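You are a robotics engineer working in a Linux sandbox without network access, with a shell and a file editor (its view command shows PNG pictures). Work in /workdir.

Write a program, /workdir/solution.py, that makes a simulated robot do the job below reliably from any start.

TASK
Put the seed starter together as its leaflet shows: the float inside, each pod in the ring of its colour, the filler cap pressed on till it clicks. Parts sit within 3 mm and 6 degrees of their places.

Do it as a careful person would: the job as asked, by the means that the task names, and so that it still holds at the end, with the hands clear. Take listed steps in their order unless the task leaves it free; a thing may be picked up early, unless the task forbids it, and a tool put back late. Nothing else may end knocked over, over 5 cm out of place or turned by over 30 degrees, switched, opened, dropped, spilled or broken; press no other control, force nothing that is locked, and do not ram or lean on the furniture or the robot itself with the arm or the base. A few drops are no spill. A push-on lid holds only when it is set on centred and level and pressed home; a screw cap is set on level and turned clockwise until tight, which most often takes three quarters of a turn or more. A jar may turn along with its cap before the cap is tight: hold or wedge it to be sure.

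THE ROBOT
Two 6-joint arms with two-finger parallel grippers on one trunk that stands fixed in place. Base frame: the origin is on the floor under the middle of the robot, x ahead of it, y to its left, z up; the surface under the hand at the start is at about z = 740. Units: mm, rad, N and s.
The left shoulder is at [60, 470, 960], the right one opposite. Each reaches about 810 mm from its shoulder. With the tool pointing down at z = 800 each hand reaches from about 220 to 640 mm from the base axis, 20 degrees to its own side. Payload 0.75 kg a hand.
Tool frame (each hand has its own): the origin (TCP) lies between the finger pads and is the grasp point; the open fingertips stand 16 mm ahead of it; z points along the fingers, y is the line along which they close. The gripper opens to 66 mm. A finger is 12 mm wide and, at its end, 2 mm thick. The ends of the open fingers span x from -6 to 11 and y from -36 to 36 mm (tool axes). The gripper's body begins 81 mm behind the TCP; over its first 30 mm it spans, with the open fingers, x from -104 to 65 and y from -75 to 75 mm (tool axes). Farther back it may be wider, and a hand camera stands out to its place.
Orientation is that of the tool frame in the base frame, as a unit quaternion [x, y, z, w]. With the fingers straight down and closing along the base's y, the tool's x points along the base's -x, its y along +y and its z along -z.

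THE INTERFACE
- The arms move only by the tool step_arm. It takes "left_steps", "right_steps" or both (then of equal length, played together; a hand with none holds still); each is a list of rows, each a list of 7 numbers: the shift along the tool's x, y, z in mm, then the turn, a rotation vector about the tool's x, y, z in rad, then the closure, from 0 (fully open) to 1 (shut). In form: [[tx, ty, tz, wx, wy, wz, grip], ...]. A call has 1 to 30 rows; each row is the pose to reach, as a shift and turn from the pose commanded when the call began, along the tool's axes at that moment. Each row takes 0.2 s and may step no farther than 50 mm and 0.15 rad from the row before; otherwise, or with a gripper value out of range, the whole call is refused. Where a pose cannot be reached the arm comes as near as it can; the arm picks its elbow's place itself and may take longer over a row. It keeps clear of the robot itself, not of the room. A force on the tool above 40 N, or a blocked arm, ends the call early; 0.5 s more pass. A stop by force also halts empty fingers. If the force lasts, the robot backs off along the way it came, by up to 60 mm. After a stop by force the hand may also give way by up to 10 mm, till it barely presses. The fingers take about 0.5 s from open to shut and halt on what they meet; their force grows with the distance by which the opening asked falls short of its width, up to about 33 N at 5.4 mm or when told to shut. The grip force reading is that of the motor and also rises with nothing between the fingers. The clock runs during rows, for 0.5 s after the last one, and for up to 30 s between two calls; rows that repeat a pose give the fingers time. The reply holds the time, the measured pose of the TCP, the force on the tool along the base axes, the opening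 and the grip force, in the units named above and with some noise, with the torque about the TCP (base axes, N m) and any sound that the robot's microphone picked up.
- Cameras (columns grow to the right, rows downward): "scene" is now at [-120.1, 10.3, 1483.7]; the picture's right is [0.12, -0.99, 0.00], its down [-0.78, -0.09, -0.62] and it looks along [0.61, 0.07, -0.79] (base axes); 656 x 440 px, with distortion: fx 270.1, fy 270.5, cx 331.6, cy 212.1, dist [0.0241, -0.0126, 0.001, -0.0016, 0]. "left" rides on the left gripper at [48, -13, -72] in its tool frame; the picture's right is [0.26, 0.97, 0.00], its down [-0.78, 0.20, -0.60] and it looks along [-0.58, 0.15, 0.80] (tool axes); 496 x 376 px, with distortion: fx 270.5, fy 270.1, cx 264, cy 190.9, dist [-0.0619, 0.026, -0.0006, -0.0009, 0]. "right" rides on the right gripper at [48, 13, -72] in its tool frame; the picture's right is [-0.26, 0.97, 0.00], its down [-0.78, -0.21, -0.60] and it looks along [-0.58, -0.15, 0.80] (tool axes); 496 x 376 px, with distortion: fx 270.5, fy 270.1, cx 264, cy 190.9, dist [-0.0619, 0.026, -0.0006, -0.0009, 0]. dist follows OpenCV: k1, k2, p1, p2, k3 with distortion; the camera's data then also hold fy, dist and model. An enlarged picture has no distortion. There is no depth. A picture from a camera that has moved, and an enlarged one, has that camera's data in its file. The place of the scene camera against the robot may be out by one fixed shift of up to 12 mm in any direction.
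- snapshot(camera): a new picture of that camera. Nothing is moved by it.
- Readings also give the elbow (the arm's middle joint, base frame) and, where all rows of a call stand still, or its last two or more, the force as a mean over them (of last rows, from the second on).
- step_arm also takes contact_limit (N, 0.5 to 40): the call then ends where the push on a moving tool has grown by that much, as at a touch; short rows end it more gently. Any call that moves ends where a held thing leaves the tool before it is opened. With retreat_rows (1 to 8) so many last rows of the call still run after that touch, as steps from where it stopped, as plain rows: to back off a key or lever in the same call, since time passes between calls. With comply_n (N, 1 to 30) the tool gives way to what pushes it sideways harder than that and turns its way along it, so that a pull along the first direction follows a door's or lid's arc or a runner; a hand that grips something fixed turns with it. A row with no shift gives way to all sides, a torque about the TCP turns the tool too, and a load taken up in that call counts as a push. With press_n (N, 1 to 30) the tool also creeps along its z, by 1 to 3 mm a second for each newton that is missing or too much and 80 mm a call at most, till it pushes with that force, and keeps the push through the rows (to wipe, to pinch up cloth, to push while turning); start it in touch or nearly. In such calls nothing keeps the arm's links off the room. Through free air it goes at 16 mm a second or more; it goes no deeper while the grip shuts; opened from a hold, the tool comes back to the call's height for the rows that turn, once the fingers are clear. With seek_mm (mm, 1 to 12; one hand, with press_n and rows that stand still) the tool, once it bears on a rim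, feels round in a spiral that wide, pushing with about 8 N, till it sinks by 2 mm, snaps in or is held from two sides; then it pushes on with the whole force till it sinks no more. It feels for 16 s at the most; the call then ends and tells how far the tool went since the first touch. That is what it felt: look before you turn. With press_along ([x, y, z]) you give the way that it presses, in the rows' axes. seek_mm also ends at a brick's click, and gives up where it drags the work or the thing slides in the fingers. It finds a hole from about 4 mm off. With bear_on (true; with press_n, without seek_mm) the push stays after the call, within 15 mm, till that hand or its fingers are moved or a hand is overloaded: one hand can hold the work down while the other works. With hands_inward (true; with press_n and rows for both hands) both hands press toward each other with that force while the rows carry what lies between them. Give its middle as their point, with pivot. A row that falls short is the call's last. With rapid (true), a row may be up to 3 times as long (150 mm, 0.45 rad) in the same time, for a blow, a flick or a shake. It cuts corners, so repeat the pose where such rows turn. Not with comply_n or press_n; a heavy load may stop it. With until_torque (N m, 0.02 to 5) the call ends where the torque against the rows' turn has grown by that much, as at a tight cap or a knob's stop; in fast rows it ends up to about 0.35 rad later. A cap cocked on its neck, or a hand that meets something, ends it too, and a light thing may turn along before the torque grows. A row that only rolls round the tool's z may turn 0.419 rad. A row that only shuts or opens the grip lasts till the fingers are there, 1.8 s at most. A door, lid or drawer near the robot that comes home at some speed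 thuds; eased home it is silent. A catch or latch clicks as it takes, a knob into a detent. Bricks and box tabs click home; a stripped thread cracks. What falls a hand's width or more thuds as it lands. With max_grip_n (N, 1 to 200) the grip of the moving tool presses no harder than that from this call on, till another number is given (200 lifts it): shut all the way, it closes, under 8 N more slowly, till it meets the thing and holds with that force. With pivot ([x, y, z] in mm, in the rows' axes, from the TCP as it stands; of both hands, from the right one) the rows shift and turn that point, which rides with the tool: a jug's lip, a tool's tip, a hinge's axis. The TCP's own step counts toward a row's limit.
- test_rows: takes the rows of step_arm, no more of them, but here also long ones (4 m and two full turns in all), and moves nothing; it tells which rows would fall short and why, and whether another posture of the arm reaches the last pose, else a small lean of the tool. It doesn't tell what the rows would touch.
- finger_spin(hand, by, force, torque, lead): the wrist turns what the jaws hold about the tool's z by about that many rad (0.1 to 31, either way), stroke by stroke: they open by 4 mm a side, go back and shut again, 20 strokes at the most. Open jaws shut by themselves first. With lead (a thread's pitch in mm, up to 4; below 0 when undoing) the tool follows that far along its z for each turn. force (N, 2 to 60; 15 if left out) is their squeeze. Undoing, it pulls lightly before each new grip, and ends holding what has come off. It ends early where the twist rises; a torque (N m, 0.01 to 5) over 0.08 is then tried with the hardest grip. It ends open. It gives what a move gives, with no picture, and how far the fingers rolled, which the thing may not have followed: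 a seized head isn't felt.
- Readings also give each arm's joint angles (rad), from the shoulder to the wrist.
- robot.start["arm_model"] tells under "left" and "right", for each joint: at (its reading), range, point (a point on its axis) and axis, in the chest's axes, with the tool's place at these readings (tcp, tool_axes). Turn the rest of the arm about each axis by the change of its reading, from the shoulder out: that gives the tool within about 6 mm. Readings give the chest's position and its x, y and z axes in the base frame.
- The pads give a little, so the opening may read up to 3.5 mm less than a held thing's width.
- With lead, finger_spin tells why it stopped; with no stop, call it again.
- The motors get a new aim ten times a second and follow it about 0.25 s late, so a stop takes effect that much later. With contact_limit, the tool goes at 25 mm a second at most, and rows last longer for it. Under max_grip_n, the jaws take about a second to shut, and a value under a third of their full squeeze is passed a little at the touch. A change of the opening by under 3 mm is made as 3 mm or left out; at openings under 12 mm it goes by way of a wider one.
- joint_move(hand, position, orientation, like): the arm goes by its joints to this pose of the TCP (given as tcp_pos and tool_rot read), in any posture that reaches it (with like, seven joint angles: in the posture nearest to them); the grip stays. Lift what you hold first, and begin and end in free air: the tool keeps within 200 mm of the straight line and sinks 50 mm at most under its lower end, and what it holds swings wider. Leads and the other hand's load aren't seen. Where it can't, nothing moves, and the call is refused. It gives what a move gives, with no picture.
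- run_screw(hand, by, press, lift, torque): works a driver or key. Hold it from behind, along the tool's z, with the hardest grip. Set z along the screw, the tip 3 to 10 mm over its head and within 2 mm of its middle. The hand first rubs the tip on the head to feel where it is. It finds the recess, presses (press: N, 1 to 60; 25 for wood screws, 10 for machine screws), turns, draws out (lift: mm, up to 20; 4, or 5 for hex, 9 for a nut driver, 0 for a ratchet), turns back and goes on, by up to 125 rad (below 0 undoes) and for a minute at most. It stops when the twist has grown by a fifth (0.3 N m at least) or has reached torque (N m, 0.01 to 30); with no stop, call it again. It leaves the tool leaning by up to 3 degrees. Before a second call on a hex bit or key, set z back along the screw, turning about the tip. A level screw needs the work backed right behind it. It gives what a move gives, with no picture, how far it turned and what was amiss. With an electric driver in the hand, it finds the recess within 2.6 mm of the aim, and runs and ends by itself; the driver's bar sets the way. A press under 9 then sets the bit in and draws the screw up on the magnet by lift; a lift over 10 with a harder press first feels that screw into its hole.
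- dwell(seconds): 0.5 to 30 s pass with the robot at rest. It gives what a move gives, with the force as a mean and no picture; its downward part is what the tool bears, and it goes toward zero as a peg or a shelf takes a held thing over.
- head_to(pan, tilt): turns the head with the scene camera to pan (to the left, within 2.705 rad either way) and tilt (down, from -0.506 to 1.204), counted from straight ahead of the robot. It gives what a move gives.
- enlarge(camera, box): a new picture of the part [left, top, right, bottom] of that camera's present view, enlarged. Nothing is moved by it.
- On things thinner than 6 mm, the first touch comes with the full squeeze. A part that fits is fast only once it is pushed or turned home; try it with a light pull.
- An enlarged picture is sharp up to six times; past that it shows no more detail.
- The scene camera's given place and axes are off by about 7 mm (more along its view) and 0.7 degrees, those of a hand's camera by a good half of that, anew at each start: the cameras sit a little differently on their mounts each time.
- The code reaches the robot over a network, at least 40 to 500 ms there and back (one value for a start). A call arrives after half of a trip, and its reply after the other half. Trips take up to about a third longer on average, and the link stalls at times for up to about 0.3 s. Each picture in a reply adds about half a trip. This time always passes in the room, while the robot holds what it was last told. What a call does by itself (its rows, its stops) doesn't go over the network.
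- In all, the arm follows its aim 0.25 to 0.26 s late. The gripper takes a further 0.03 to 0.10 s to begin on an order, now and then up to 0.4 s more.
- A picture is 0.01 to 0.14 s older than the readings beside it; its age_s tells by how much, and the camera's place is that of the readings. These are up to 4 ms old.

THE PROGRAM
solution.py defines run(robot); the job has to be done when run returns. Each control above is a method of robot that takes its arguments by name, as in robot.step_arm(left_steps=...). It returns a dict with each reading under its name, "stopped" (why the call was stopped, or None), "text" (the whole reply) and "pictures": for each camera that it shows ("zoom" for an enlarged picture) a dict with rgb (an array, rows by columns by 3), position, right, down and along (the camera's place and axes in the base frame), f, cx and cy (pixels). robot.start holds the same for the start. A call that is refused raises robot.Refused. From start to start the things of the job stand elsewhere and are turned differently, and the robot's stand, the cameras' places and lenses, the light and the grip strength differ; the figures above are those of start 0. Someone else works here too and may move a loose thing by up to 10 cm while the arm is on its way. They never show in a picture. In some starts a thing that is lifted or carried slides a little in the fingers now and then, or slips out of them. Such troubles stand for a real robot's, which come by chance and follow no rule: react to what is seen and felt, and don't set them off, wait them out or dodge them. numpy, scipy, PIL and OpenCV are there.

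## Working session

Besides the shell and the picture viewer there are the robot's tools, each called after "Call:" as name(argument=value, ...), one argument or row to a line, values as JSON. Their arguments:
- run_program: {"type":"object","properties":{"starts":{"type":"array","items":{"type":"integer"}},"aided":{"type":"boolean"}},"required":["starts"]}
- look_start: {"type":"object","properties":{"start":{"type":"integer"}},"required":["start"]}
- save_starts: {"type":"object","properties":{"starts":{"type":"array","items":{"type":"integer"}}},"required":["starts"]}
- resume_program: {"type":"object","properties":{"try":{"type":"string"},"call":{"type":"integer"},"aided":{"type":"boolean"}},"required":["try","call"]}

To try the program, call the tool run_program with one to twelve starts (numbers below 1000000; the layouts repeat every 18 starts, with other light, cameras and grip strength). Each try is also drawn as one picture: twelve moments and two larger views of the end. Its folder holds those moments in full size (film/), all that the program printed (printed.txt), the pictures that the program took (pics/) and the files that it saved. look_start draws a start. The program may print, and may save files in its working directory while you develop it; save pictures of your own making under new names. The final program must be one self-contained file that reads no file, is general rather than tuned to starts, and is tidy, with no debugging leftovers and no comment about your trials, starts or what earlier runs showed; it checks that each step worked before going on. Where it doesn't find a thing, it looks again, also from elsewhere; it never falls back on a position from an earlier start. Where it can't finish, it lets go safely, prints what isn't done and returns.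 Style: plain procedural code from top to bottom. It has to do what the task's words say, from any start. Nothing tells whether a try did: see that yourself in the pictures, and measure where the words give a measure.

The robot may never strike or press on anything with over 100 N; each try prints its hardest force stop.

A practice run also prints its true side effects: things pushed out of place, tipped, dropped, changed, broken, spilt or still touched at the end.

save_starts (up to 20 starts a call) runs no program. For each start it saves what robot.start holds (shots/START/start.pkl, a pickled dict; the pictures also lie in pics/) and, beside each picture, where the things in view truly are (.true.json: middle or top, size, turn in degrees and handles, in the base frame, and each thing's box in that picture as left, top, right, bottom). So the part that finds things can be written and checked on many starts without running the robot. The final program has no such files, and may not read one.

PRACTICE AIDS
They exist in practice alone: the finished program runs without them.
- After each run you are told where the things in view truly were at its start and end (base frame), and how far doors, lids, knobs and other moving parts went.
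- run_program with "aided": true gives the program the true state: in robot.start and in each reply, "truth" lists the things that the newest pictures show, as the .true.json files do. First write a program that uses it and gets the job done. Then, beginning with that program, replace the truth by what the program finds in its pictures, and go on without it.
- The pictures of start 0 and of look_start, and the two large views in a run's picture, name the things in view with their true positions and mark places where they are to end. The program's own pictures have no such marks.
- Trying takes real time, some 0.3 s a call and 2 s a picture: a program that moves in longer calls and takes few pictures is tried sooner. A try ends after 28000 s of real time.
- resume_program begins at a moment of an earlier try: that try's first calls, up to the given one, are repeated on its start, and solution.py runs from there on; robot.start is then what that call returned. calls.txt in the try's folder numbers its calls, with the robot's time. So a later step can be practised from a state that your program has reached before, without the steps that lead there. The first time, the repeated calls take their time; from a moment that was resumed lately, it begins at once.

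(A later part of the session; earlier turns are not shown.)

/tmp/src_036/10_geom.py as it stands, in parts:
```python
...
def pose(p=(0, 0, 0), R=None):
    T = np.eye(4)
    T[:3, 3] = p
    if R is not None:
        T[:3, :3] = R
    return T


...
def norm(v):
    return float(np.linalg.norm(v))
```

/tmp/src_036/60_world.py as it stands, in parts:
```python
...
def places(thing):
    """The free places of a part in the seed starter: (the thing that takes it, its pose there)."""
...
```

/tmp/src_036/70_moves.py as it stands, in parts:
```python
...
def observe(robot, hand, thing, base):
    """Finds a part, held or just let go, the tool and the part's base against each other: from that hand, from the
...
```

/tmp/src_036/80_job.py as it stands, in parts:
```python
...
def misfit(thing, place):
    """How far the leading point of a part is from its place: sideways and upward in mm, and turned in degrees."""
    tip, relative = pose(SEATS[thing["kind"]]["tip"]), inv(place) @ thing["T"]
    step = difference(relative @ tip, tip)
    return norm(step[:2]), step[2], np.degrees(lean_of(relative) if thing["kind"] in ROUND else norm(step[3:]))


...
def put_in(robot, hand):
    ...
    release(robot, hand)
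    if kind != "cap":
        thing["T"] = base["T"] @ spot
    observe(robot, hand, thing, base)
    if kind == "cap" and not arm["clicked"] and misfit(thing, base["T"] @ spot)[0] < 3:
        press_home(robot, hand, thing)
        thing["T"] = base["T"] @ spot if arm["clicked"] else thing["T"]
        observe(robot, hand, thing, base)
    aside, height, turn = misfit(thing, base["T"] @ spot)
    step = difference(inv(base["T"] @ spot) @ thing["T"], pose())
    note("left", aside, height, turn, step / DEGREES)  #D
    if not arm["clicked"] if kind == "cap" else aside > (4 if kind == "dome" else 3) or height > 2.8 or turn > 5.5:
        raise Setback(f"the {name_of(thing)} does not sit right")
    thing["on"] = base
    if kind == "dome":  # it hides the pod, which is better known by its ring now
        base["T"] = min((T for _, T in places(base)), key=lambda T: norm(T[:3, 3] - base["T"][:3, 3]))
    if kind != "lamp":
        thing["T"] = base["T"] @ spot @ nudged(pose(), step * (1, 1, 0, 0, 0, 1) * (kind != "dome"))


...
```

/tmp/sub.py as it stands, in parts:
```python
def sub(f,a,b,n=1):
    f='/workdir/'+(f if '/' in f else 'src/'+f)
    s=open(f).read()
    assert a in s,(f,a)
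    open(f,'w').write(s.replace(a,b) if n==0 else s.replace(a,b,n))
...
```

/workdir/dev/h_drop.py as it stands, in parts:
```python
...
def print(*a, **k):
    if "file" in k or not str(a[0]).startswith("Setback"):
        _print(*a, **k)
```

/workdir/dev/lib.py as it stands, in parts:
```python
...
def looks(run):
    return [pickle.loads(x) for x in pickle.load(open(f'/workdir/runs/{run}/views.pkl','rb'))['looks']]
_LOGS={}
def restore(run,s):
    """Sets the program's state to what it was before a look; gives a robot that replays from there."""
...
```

View /workdir/pics/a.png

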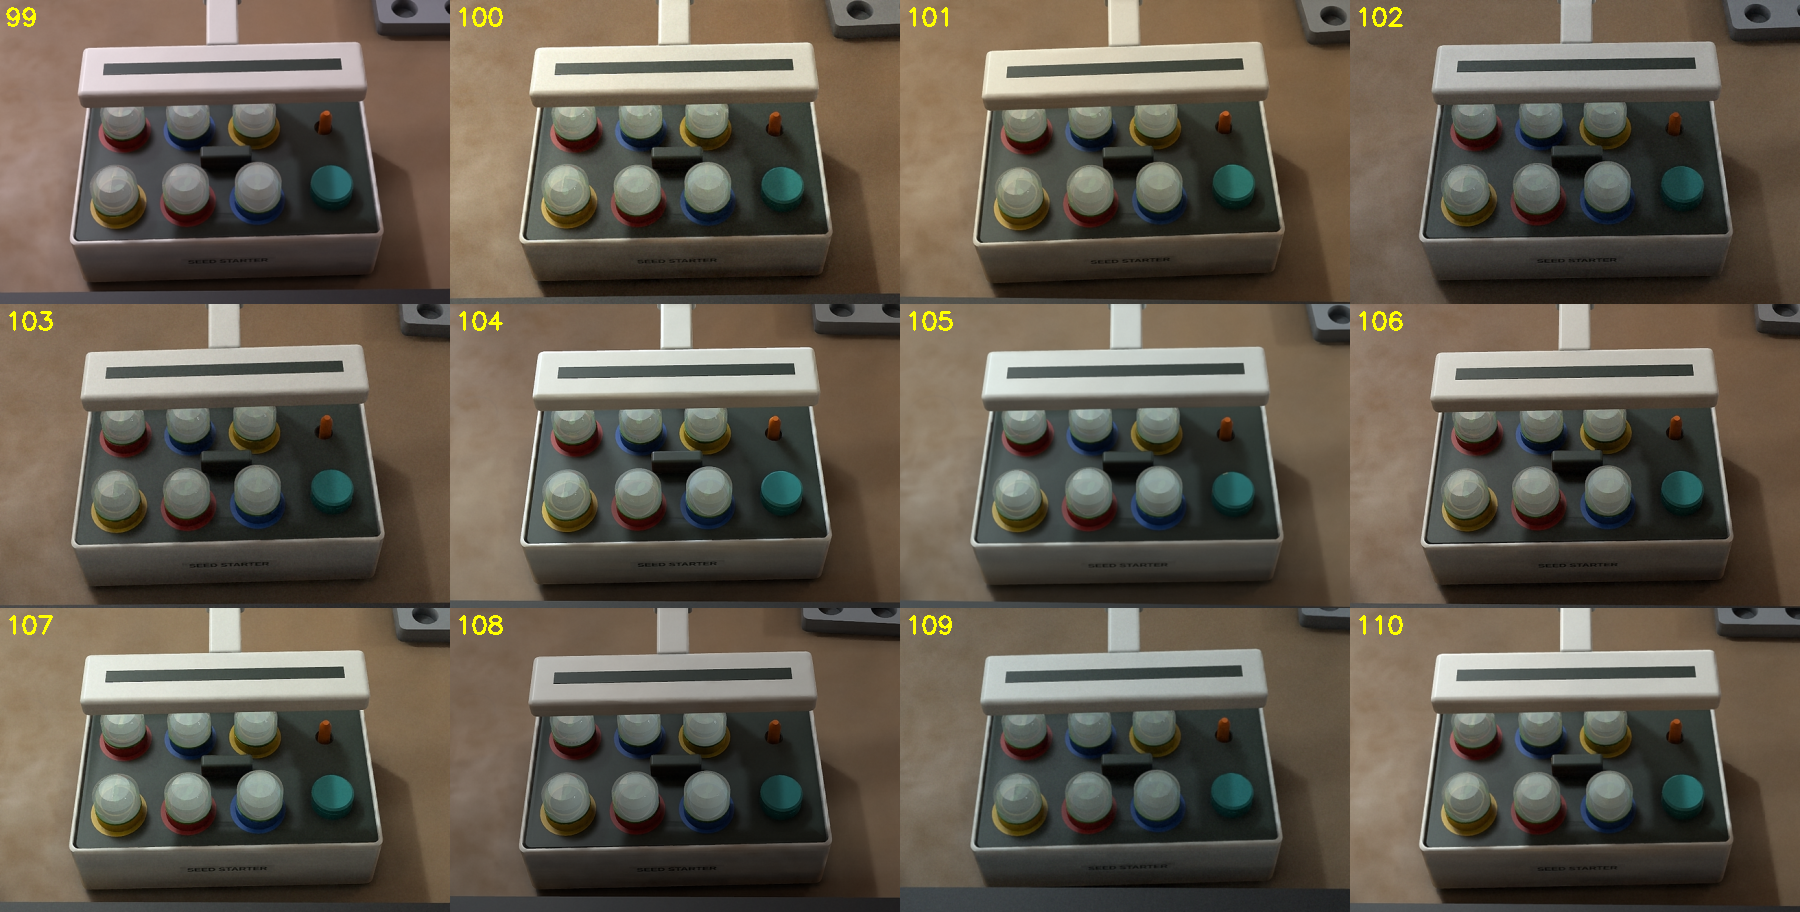

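```bash
cd /workdir && f(){ awk -v a=$2 -v b=$3 '{n=substr($1,2)+0} n>=a&&n<=b' runs/036_start$1/notes.txt | grep -v "settle\|state\|dome check\|assembly" | cut -c1-230; echo; }; f 107 436 505; f 106 410 436; f 110 616 655
```

```text
[443 544s] locate 1 [1.8 0.6] [-0.8 -1.0 -2.7 -0.4 0.3 0.1] 0.89 374
[443 544s]   slides (94)
[443 544s] observe [-0.2 -0.0 0.1 -0.0 -0.1 0.0] [0.0 0.0 0.0 0.1 -0.1 0.0] [-0.2 -0.4 0.0 0.1 -0.0 0.0] ((0.90 96) (0.00 0) (0.96 136) (0.90 466) (0.86 134) (0.94 653) (0.97 29) (0.00 0))
[443 544s] lined [0.3 2.4 5.6 0.7 -0.1 0.5]
[449 549s] locate 1 [1.1 0.4] [0.0 -0.1 0.9 0.1 -0.1 0.0] 0.94 352
[449 549s]   slides (86)
[449 549s] observe [0.1 0.0 -0.0 0.0 0.0 0.0] [-0.0 0.0 -0.0 0.0 0.0 0.0] [-0.0 -0.1 0.0 0.1 0.1 0.0] ((0.89 94) (0.00 0) (0.98 144) (0.87 456) (0.95 107) (0.95 664) (0.98 47) (0.00 0))
[449 549s] lined [-1.0 -0.2 -0.5 -0.4 0.2 0.5]
[450 551s] enter (0.76 -1.54 0.36) [2.1 3.3 4.9]
[451 552s] down (2.34 -1.41 0.89) [-0.3 -2.9 0.6]
[453 552s] locate 1 [1.5 0.5] [1.0 1.0 1.3 0.2 -0.2 0.1] 0.93 415
[453 552s]   slides (93)
[453 552s] observe [-0.2 -0.2 0.1 0.1 -0.0 0.1] [0.0 0.0 0.0 0.1 -0.0 0.0] [-0.2 -0.3 -0.1 0.2 -0.3 0.0] ((0.87 96) (0.00 0) (0.98 125) (0.89 456) (0.91 160) (0.93 609) (0.88 30) (0.00 0))
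[453 552s] seen 0.26 0.03 0.30
[458 557s] locate 1 [2.2 0.6] [-0.3 -0.0 -0.2 -0.1 0.2 -0.2] 0.89 640
[458 557s] observe [-0.0 0.0 0.0 0.0 -0.0 0.0] [0.9 1.4 -0.2 0.4 1.2 -0.0] [-1.7 -2.0 -0.2 0.8 -0.7 0.0] ((0.82 86) (0.94 38) (0.97 212) (0.88 555) (0.92 158) (0.94 665) (0.67 16) (0.47 7))
[458 557s] left 4.23 0.01 1.91 [2.7 3.2 0.0 -0.4 1.9 -0.1]
[458 557s] SETBACK the dome does not sit right
[458 557s] travel right [467.6 -469.6 1046.1] height 903.50 spare 0 (29 187)
[465 562s] ===== dome
[465 562s] plan dome [355.4 124.7 836.0] [352.9 121.3 835.9] 9.60 left 0 0.00
[465 562s] travel left [354.4 121.1 919.0] height 918.96 spare 0 (259 34)
[467 572s] locate 1 [2.9 0.7] [-1.3 -0.5 -0.4 0.2 0.1 0.2] 0.92 685
[467 572s] look_at dome [0.1 0.0 -0.2 -0.0 0.1 -0.0] [0.5 0.3 0.6 0.1 -0.3 -0.1] ((1.00 104) (0.87 522))
[469 574s] locate 1 [1.8 0.6] [-0.1 0.1 0.4 -0.1 -0.1 -0.1] 0.93 713
[469 574s] look_at dome [0.0 0.0 -0.0 -0.0 0.0 0.0] [0.1 0.1 0.1 0.2 -0.2 -0.2] ((0.99 123) (0.88 539))
[471 576s] locate 1 [1.6 0.5] [0.0 0.0 0.1 0.0 -0.1 -0.0] 0.92 719
[471 576s] look_at dome [0.0 0.1 -0.0 0.0 0.1 0.0] [0.1 0.1 0.0 0.2 -0.2 -0.1] ((1.00 168) (0.89 516))
[473 580s] shut dome 42.30 7.80
[475 581s] travel left [351.0 119.0 899.8] height 890.59 spare 0 (15 25)
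[478 582s] locate 1 [2.1 0.6] [-0.3 -0.6 0.2 -0.0 -0.1 0.1] 0.86 512
[478 582s]   slides (123)
[478 582s] observe [-0.1 -0.2 0.2 0.1 -0.1 -0.0] [-0.0 0.0 0.0 -0.1 0.1 -0.0] [-1.5 0.5 -0.0 -0.2 -0.4 -0.0] ((0.97 122) (0.00 0) (0.81 175) (0.90 583) (0.77 196) (0.93 736) (0.40 16) (0.48 5))
[482 586s] locate 1 [1.8 0.6] [0.4 0.6 -0.5 -0.0 0.2 0.1] 0.91 497
[482 586s]   slides (102)
[482 586s] observe [-0.0 -0.1 0.0 0.0 0.0 -0.0] [0.0 -0.0 0.0 -0.1 -0.0 -0.0] [-0.1 0.1 0.0 -0.0 -0.0 -0.0] ((0.95 119) (0.00 0) (0.79 149) (0.88 592) (0.83 244) (0.94 677) (0.52 10) (0.00 0))
[482 586s] lined [-1.0 0.1 0.9 0.3 -0.3 0.1]
[483 588s] enter (2.55 3.44 0.47) [-0.3 -1.6 11.2]
[484 589s] down (2.75 1.40 0.79) [-1.2 0.9 8.7]
[486 589s] locate 1 [1.3 0.4] [-0.2 0.2 -0.1 -0.0 -0.1 -0.1] 0.89 464
[486 589s]   slides (79)
[486 589s] observe [0.1 -0.1 -0.2 -0.0 0.0 -0.0] [0.1 0.1 -0.1 1.1 -0.8 0.0] [0.4 0.2 0.0 -0.0 0.1 0.0] ((0.92 112) (0.00 0) (0.74 120) (0.90 590) (0.86 249) (0.95 666) (0.60 13) (0.00 0))
[486 589s] seen 1.68 5.57 5.77
[487 594s] down (0.28 4.74 0.17) [3.8 -4.8 4.5]
[489 594s] locate 1 [1.8 0.6] [0.3 0.1 0.0 -0.2 0.1 0.1] 0.92 507
[489 594s]   slides (84)
[489 594s] observe [0.0 -0.0 -0.1 -0.0 -0.0 -0.0] [0.1 0.2 0.0 1.0 -0.9 0.0] [0.3 -0.9 -0.0 0.3 0.1 0.0] ((0.96 118) (0.00 0) (0.82 153) (0.88 616) (0.86 254) (0.94 707) (0.54 14) (0.00 0))
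[489 594s] seen 1.50 4.98 8.45
[489 594s] SETBACK the dome has swung in the fingers
[490 596s] travel left [465.3 469.0 1045.3] height 885.08 spare 0 (12 256)
[497 602s] lost from its seat red pod 0.38 nan
[497 602s] ===== dome
[497 602s] travel left [360.7 218.7 787.0] height 786.99 spare 0 (258 27)
[499 608s] locate 8 [2.5 0.6] [0.5 1.4 0.0 -0.1 -0.5 -0.1] 0.63 135
[499 608s]   slides (99)
[503 616s] travel left [465.6 470.3 1045.5] height 816.92 spare 0 (32 256)

[411 480s] locate 1 [2.2 0.6] [0.4 -0.1 0.6 0.1 0.2 0.0] 0.91 317
[411 480s]   slides (90)
[411 480s] observe [-0.1 -0.1 -0.0 0.1 -0.0 0.0] [0.0 -0.0 0.0 0.0 -0.1 0.0] [-0.1 -0.2 -0.0 -0.0 0.2 -0.0] ((0.84 102) (0.00 0) (0.95 69) (0.86 358) (0.77 140) (0.94 276) (0.95 69) (0.92 11))
[417 485s] locate 1 [1.9 0.6] [-0.3 -0.5 0.3 -0.2 -0.0 0.2] 0.86 241
[417 485s]   slides (98)
[417 485s] observe [0.0 -0.0 0.2 -0.1 0.2 0.0] [0.0 -0.0 0.0 -0.0 -0.0 0.0] [-0.1 0.0 0.0 -0.0 -0.0 0.0] ((0.89 111) (0.00 0) (0.89 62) (0.83 320) (0.74 122) (0.92 231) (0.97 28) (0.00 0))
[417 485s] lined [0.5 0.1 1.2 0.3 -0.4 -1.0]
[418 487s] enter (0.91 -2.60 0.61) [-0.1 -2.6 9.5]
[419 488s] down (1.07 -2.80 0.71) [2.1 7.6 1.6]
[421 488s] locate 8 [1.4 0.5] [-0.9 -0.1 -0.5 0.4 0.1 0.9] 0.69 197
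[421 488s]   slides (-11 28 29 27 28 31 28 29 40 26 53 51 28 48)
[421 488s] observe [0.4 1.0 -0.7 -0.2 -0.4 -0.8] [-0.0 -0.1 0.0 -0.2 0.0 0.0] [-1.0 0.5 0.1 -0.3 -0.3 0.0] ((0.90 72) (0.00 0) (0.77 50) (0.79 290) (0.64 109) (0.94 212) (0.94 31) (0.00 0))
[421 488s] seen 1.06 1.07 3.15
[426 494s] locate 8 [2.2 0.6] [0.5 -0.1 0.4 0.0 -0.0 -0.0] 0.70 397
[426 494s] observe [0.2 0.2 0.3 -0.2 0.3 -0.3] [-3.4 -5.5 -1.8 8.6 -1.2 -0.0] [-0.5 -0.4 0.1 0.1 -0.1 0.0] ((0.61 52) (0.67 34) (0.81 105) (0.84 364) (0.67 178) (0.96 219) (0.71 16) (0.48 8))
[426 494s] left 6.17 -1.93 8.59 [-3.2 -5.3 -1.9 8.5 -1.2 0.1]
[426 494s] SETBACK the dome does not sit right
[426 494s] travel right [457.7 -479.7 1046.3] height 899.26 spare 0 (23 184)
[434 500s] ===== dome
[434 500s] plan dome [268.3 116.7 834.1] [271.4 122.0 836.0] 9.60 left 0 0.00
[434 500s] travel left [264.3 102.5 915.8] height 915.83 spare 0 (256 34)
[436 510s] locate 1 [2.7 0.7] [-1.3 3.0 0.9 -0.4 -0.0 0.1] 0.85 571
[436 510s] look_at dome [0.1 -0.0 -0.8 -0.3 -0.2 -0.0] [-0.9 -1.7 1.9 -0.1 -0.2 -0.0] ((0.80 75) (0.85 499))

[616 701s] shut post 21.10 32.70
[618 703s] travel left [392.3 191.2 890.1] height 890.06 spare 0 (259 45)
[619 707s] travel right [418.1 21.5 1032.8] height 961.23 spare 0 (8 41)
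[622 711s] locate 8 [2.3 0.6] [-0.2 -0.4 -0.1 0.0 -0.3 -0.0] 0.98 48
[623 711s] locate 1 [2.5 0.7] [0.2 0.4 -1.5 -0.1 -0.4 -0.2] 0.82 510
[623 711s]   slides (106)
[623 711s] by load [0.0 0.0 0.0 0.0 0.0 0.0] (61)
[623 711s] observe [1.6 -0.2 2.2 -0.2 -0.1 -0.7] [0.3 -0.1 0.0 -0.0 -0.1 -0.1] [0.0 -0.0 0.1 0.0 -0.0 0.0] ((0.98 160) (0.98 54) (0.85 55) (0.00 0) (0.84 1453) (0.76 395))
[627 715s] locate 8 [2.2 0.6] [-0.7 0.4 -0.4 0.1 0.1 0.6] 0.83 55
[628 715s] locate 1 [0.8 0.3] [-0.3 -0.1 -0.2 -0.2 -0.2 -0.1] 0.84 515
[628 715s]   slides (104)
[628 715s] observe [0.8 -0.4 -0.0 -0.1 -0.1 -0.2] [0.2 -0.0 0.0 -0.0 -0.0 -0.0] [-0.0 0.0 0.0 -0.0 -0.0 0.0] ((0.95 153) (0.93 28) (0.90 68) (0.00 0) (0.84 1441) (0.75 375))
[628 715s] lined [0.4 0.4 2.9 0.6 -0.1 -1.0]
[629 719s] enter (0.66 22.02 0.19) [0.8 1.3 2.2]
[631 719s] locate 8 [1.5 0.5] [-0.1 0.1 -1.2 -0.0 0.1 0.2] 0.87 48
[632 719s] locate 1 [0.8 0.3] [-0.2 0.2 -0.1 -0.2 -0.0 0.1] 0.82 505
[632 719s]   slides (112)
[632 719s] by load [0.0 0.0 0.0 0.0 0.0 0.0] (41 30)
[632 719s] observe [-0.3 1.9 0.0 0.4 0.1 -0.0] [-0.2 0.0 0.0 0.0 0.1 -0.0] [-0.0 0.0 0.0 -0.0 -0.0 0.0] ((0.98 158) (0.90 9) (0.84 61) (0.00 0) (0.83 1392) (0.74 371))
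[632 719s] entered (1.85 22.04 0.43)
[633 722s] down (2.57 2.39 0.51) [1.2 4.0 12.5]
[635 722s] locate 8 [1.4 0.5] [-1.5 -0.4 0.2 -0.6 0.1 0.4] 0.82 49
[636 722s] locate 1 [0.8 0.3] [-0.1 0.0 -0.2 -0.2 -0.1 0.0] 0.82 502
[636 722s]   slides (114)
[636 722s] by load [0.0 0.0 0.0 0.0 0.0 0.0] (34 19 20 21 19 21 13 1 17 21 -6 22 11 4 14 12 -22 -11 -14 -15 14 2 12 3 -3 0 -18 -20)
[636 722s] observe [-0.5 -0.6 0.6 -0.0 0.1 0.2] [-0.1 0.0 0.0 0.0 0.0 -0.0] [0.0 0.0 -0.0 -0.0 0.0 0.0] ((0.98 158) (0.00 0) (0.77 59) (0.00 0) (0.84 1337) (0.73 371))
[636 722s] seen 2.46 3.10 0.67
[637 729s] down (5.16 3.35 1.80) [-2.3 -7.2 9.3]
[639 729s] locate 8 [1.1 0.4] [-0.3 -0.4 -2.5 -0.6 -0.2 -0.0] 0.84 49
[640 729s] locate 1 [0.8 0.3] [-0.1 -0.0 -0.3 -0.2 -0.1 0.0] 0.81 502
[640 729s]   slides (111)
[640 729s] by load [0.0 0.0 0.0 0.0 0.0 0.0] (37 25 20 24 22 24 6 -17 16 21 20 21 4 6 11 11 -21 -1 -14 -17 15 14 15 1 -12 -5 -1 -15)
[640 729s] observe [-0.1 -0.3 -0.1 -0.0 0.0 0.1] [-0.0 0.0 0.0 0.0 0.0 -0.0] [-0.0 -0.0 0.0 -0.0 -0.0 -0.0] ((0.98 161) (0.00 0) (0.80 60) (0.00 0) (0.81 1352) (0.74 370))
[640 729s] seen 2.07 3.34 0.98
[641 737s] down (5.57 3.14 1.82) [-2.6 -8.2 9.6]
[643 737s] locate 8 [1.1 0.4] [-0.7 0.1 0.6 -0.3 0.1 -0.0] 0.83 44
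[644 737s] locate 1 [0.8 0.3] [-0.1 0.0 -0.2 -0.2 -0.1 0.1] 0.78 489
[644 737s]   slides (110)
[644 737s] by load [0.0 0.0 0.0 0.0 0.0 0.0] (35 25)
[644 737s] observe [0.1 -0.1 0.5 -0.0 0.1 0.1] [-0.2 0.0 0.0 0.0 0.1 -0.0] [0.0 0.0 -0.0 -0.0 -0.0 -0.0] ((0.85 156) (0.00 0) (0.79 60) (0.00 0) (0.82 1373) (0.75 373))
[644 737s] seen 1.64 3.80 0.71
[650 748s] locate 1 [2.2 0.6] [-1.2 -0.1 -3.2 -0.4 -0.5 -0.0] 0.92 283
[651 748s] locate 1 [0.8 0.3] [-0.1 0.1 -0.4 -0.2 0.0 0.1] 0.84 542
[651 748s] observe [-0.6 1.4 0.1 -0.3 0.3 -0.1] [-0.6 1.3 0.4 -0.3 -0.0 0.1] [-0.0 0.1 -0.0 0.0 0.0 0.0] ((0.92 162) (1.00 6) (0.89 94) (1.00 15) (0.83 1430) (0.74 377))
[651 748s] left 1.29 0.40 0.35 [-0.5 1.2 0.4 -0.3 -0.0 -0.0]
[651 748s] travel left [469.5 469.6 1045.9] height 889.84 spare 0 (43 260)
[652 753s] travel right [464.5 -466.8 1046.2] height 1038.14 spare -2.14 (23 257)
```

```bash
cd /workdir && cat > /tmp/t25.py <<'E'
exec(open('/workdir/dev/lib.py').read())
def note(*a):pass
import os
out=[]
for run in sys.argv[1:]:
    S=[s for s in looks(run) if s['name']=='observe' and s['things'][s['args'][0]]['kind']=='dome' and s['arm'][s['hand']]['held'] is None]
    res=[]
    for s in S:
        r,hand,(thing,base)=restore(run,s)
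        try:observe(r,hand,thing,base)
        except Setback as e:res.append(str(e));continue
        a=misfit(thing,base['T']@pose((0,0,59)))
        ring=min((T for _,T in places(base)),key=lambda T:norm(T[:3,3]-base['T'][:3,3]))
        b=misfit(thing,ring@pose((0,0,59)));out.append(a+b)
        if max(a[0],b[0])>2.8 or max(a[2],b[2])>4 or max(a[1],b[1])>1.5:print(run,s['call'],np.array(a),np.array(b),flush=True)
    _LOGS.clear()
out=np.array(out);print(len(out));print(np.percentile(out,[50,90,98],axis=0))
E
(python3 /tmp/t25.py $(ls runs | grep '^036') $(ls runs | grep '^034' | head -6) > /tmp/o1.txt 2>&1 & python3 /tmp/t25.py $(ls runs | grep '^035') $(ls runs | grep '^034' | tail -6) > /tmp/o2.txt 2>&1; wait); cat /tmp/o1.txt /tmp/o2.txt
```

```text
036_start106 424 [ 6.17 -1.93  8.59] [ 7.1  -1.78  8.35]
036_start107 456 [4.23 0.01 1.91] [ 0.69 -0.23  1.09]
110
[[ 1.52 -0.54  1.01  0.84 -0.46  0.72]
 [ 1.99 -0.08  1.83  1.34 -0.08  1.42]
 [ 2.67  0.19  3.18  1.67  0.21  3.05]]
108
[[ 1.52 -0.49  0.87  0.91 -0.48  0.55]
 [ 1.95 -0.09  1.75  1.46 -0.05  1.25]
 [ 2.22  0.1   2.95  1.82  0.21  2.66]]
```

```bash
cd /workdir && python3 - <<'E'
exec(open('/tmp/sub.py').read())
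blk='''    if kind == "dome":  # it hides the pod, which is better known by its ring now
        base["T"] = min((T for _, T in places(base)), key=lambda T: norm(T[:3, 3] - base["T"][:3, 3]))
'''
sub('80_job.py',blk,'')
sub('80_job.py','''    aside, height, turn = misfit(thing, base["T"] @ spot)
    step =''',blk+'''    aside, height, turn = misfit(thing, base["T"] @ spot)
    step =''')
sub('80_job.py','aside > (4 if kind == "dome" else 3) or','aside > 3 or')
E
dev/build.sh final; grep -n "^def put_in" -A34 solution.py; grep -nE "note\(|DEV|keep_picture|#D|pickle|open\(" solution.py; awk 'length>120' solution.py; rm -rf /tmp/src_037; cp -r src /tmp/src_037; cp solution.py /tmp/final_037.py; md5sum solution.py
```

```text
1967:def put_in(robot, hand):
1968-    """Sets the held part in its place, lets go, and checks that it sits there."""
1969-    arm = ARM[hand]
1970-    thing, kind, (base, spot) = arm["held"], arm["held"]["kind"], arm["goal"]
1971-    arm["tries"] += 1
1972-    thing["shape"] = shape_of(kind, thing["colour"], seated=kind == "dome")
1973-    spot = come_over(robot, hand, base, spot)
1974-    thing["shape"] = shape_of(kind, thing["colour"], seated=kind in ("dome", "post"))
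1975-    arm.update(clicked=False, carried=arm["hold"])
1976-    enter(robot, hand, base, spot)
1977-    thing["shape"] = shape_of(kind, thing["colour"], seated=True)
1978-    lower_home(robot, hand, base, spot)
1979-    release(robot, hand)
1980-    if kind != "cap":
1981-        thing["T"] = base["T"] @ spot
1982-    observe(robot, hand, thing, base)
1983-    if kind == "cap" and not arm["clicked"] and misfit(thing, base["T"] @ spot)[0] < 3:
1984-        press_home(robot, hand, thing)
1985-        thing["T"] = base["T"] @ spot if arm["clicked"] else thing["T"]
1986-        observe(robot, hand, thing, base)
1987-    if kind == "dome":  # it hides the pod, which is better known by its ring now
1988-        base["T"] = min((T for _, T in places(base)), key=lambda T: norm(T[:3, 3] - base["T"][:3, 3]))
1989-    aside, height, turn = misfit(thing, base["T"] @ spot)
1990-    step = difference(inv(base["T"] @ spot) @ thing["T"], pose())
1991-    if not arm["clicked"] if kind == "cap" else aside > 3 or height > 2.8 or turn > 5.5:
1992-        raise Setback(f"the {name_of(thing)} does not sit right")
1993-    thing["on"] = base
1994-    if kind != "lamp":
1995-        thing["T"] = base["T"] @ spot @ nudged(pose(), step * (1, 1, 0, 0, 0, 1) * (kind != "dome"))
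1996-
1997-
1998-def press_home(robot, hand, cap):
1999-    """Presses on the middle of the cap with shut fingers, harder and harder, till it clicks."""
2000-    arm, tip = ARM[hand], (4.2, 0, 17.7)
2001-    set_jaws(robot, hand, 0, 15)
ae4432f0749b6e0511dbf228a2531249  solution.py
```

```bash
cd /workdir && md5sum solution.py /tmp/final_037.py && wc solution.py && python3 -c "import ast;ast.parse(open('solution.py').read())" && ls
```

```text
ae4432f0749b6e0511dbf228a2531249  solution.py
ae4432f0749b6e0511dbf228a2531249  /tmp/final_037.py
  2258  14877 112868 solution.py
dev
pics
runs
shots
solution.py
src
start0
```

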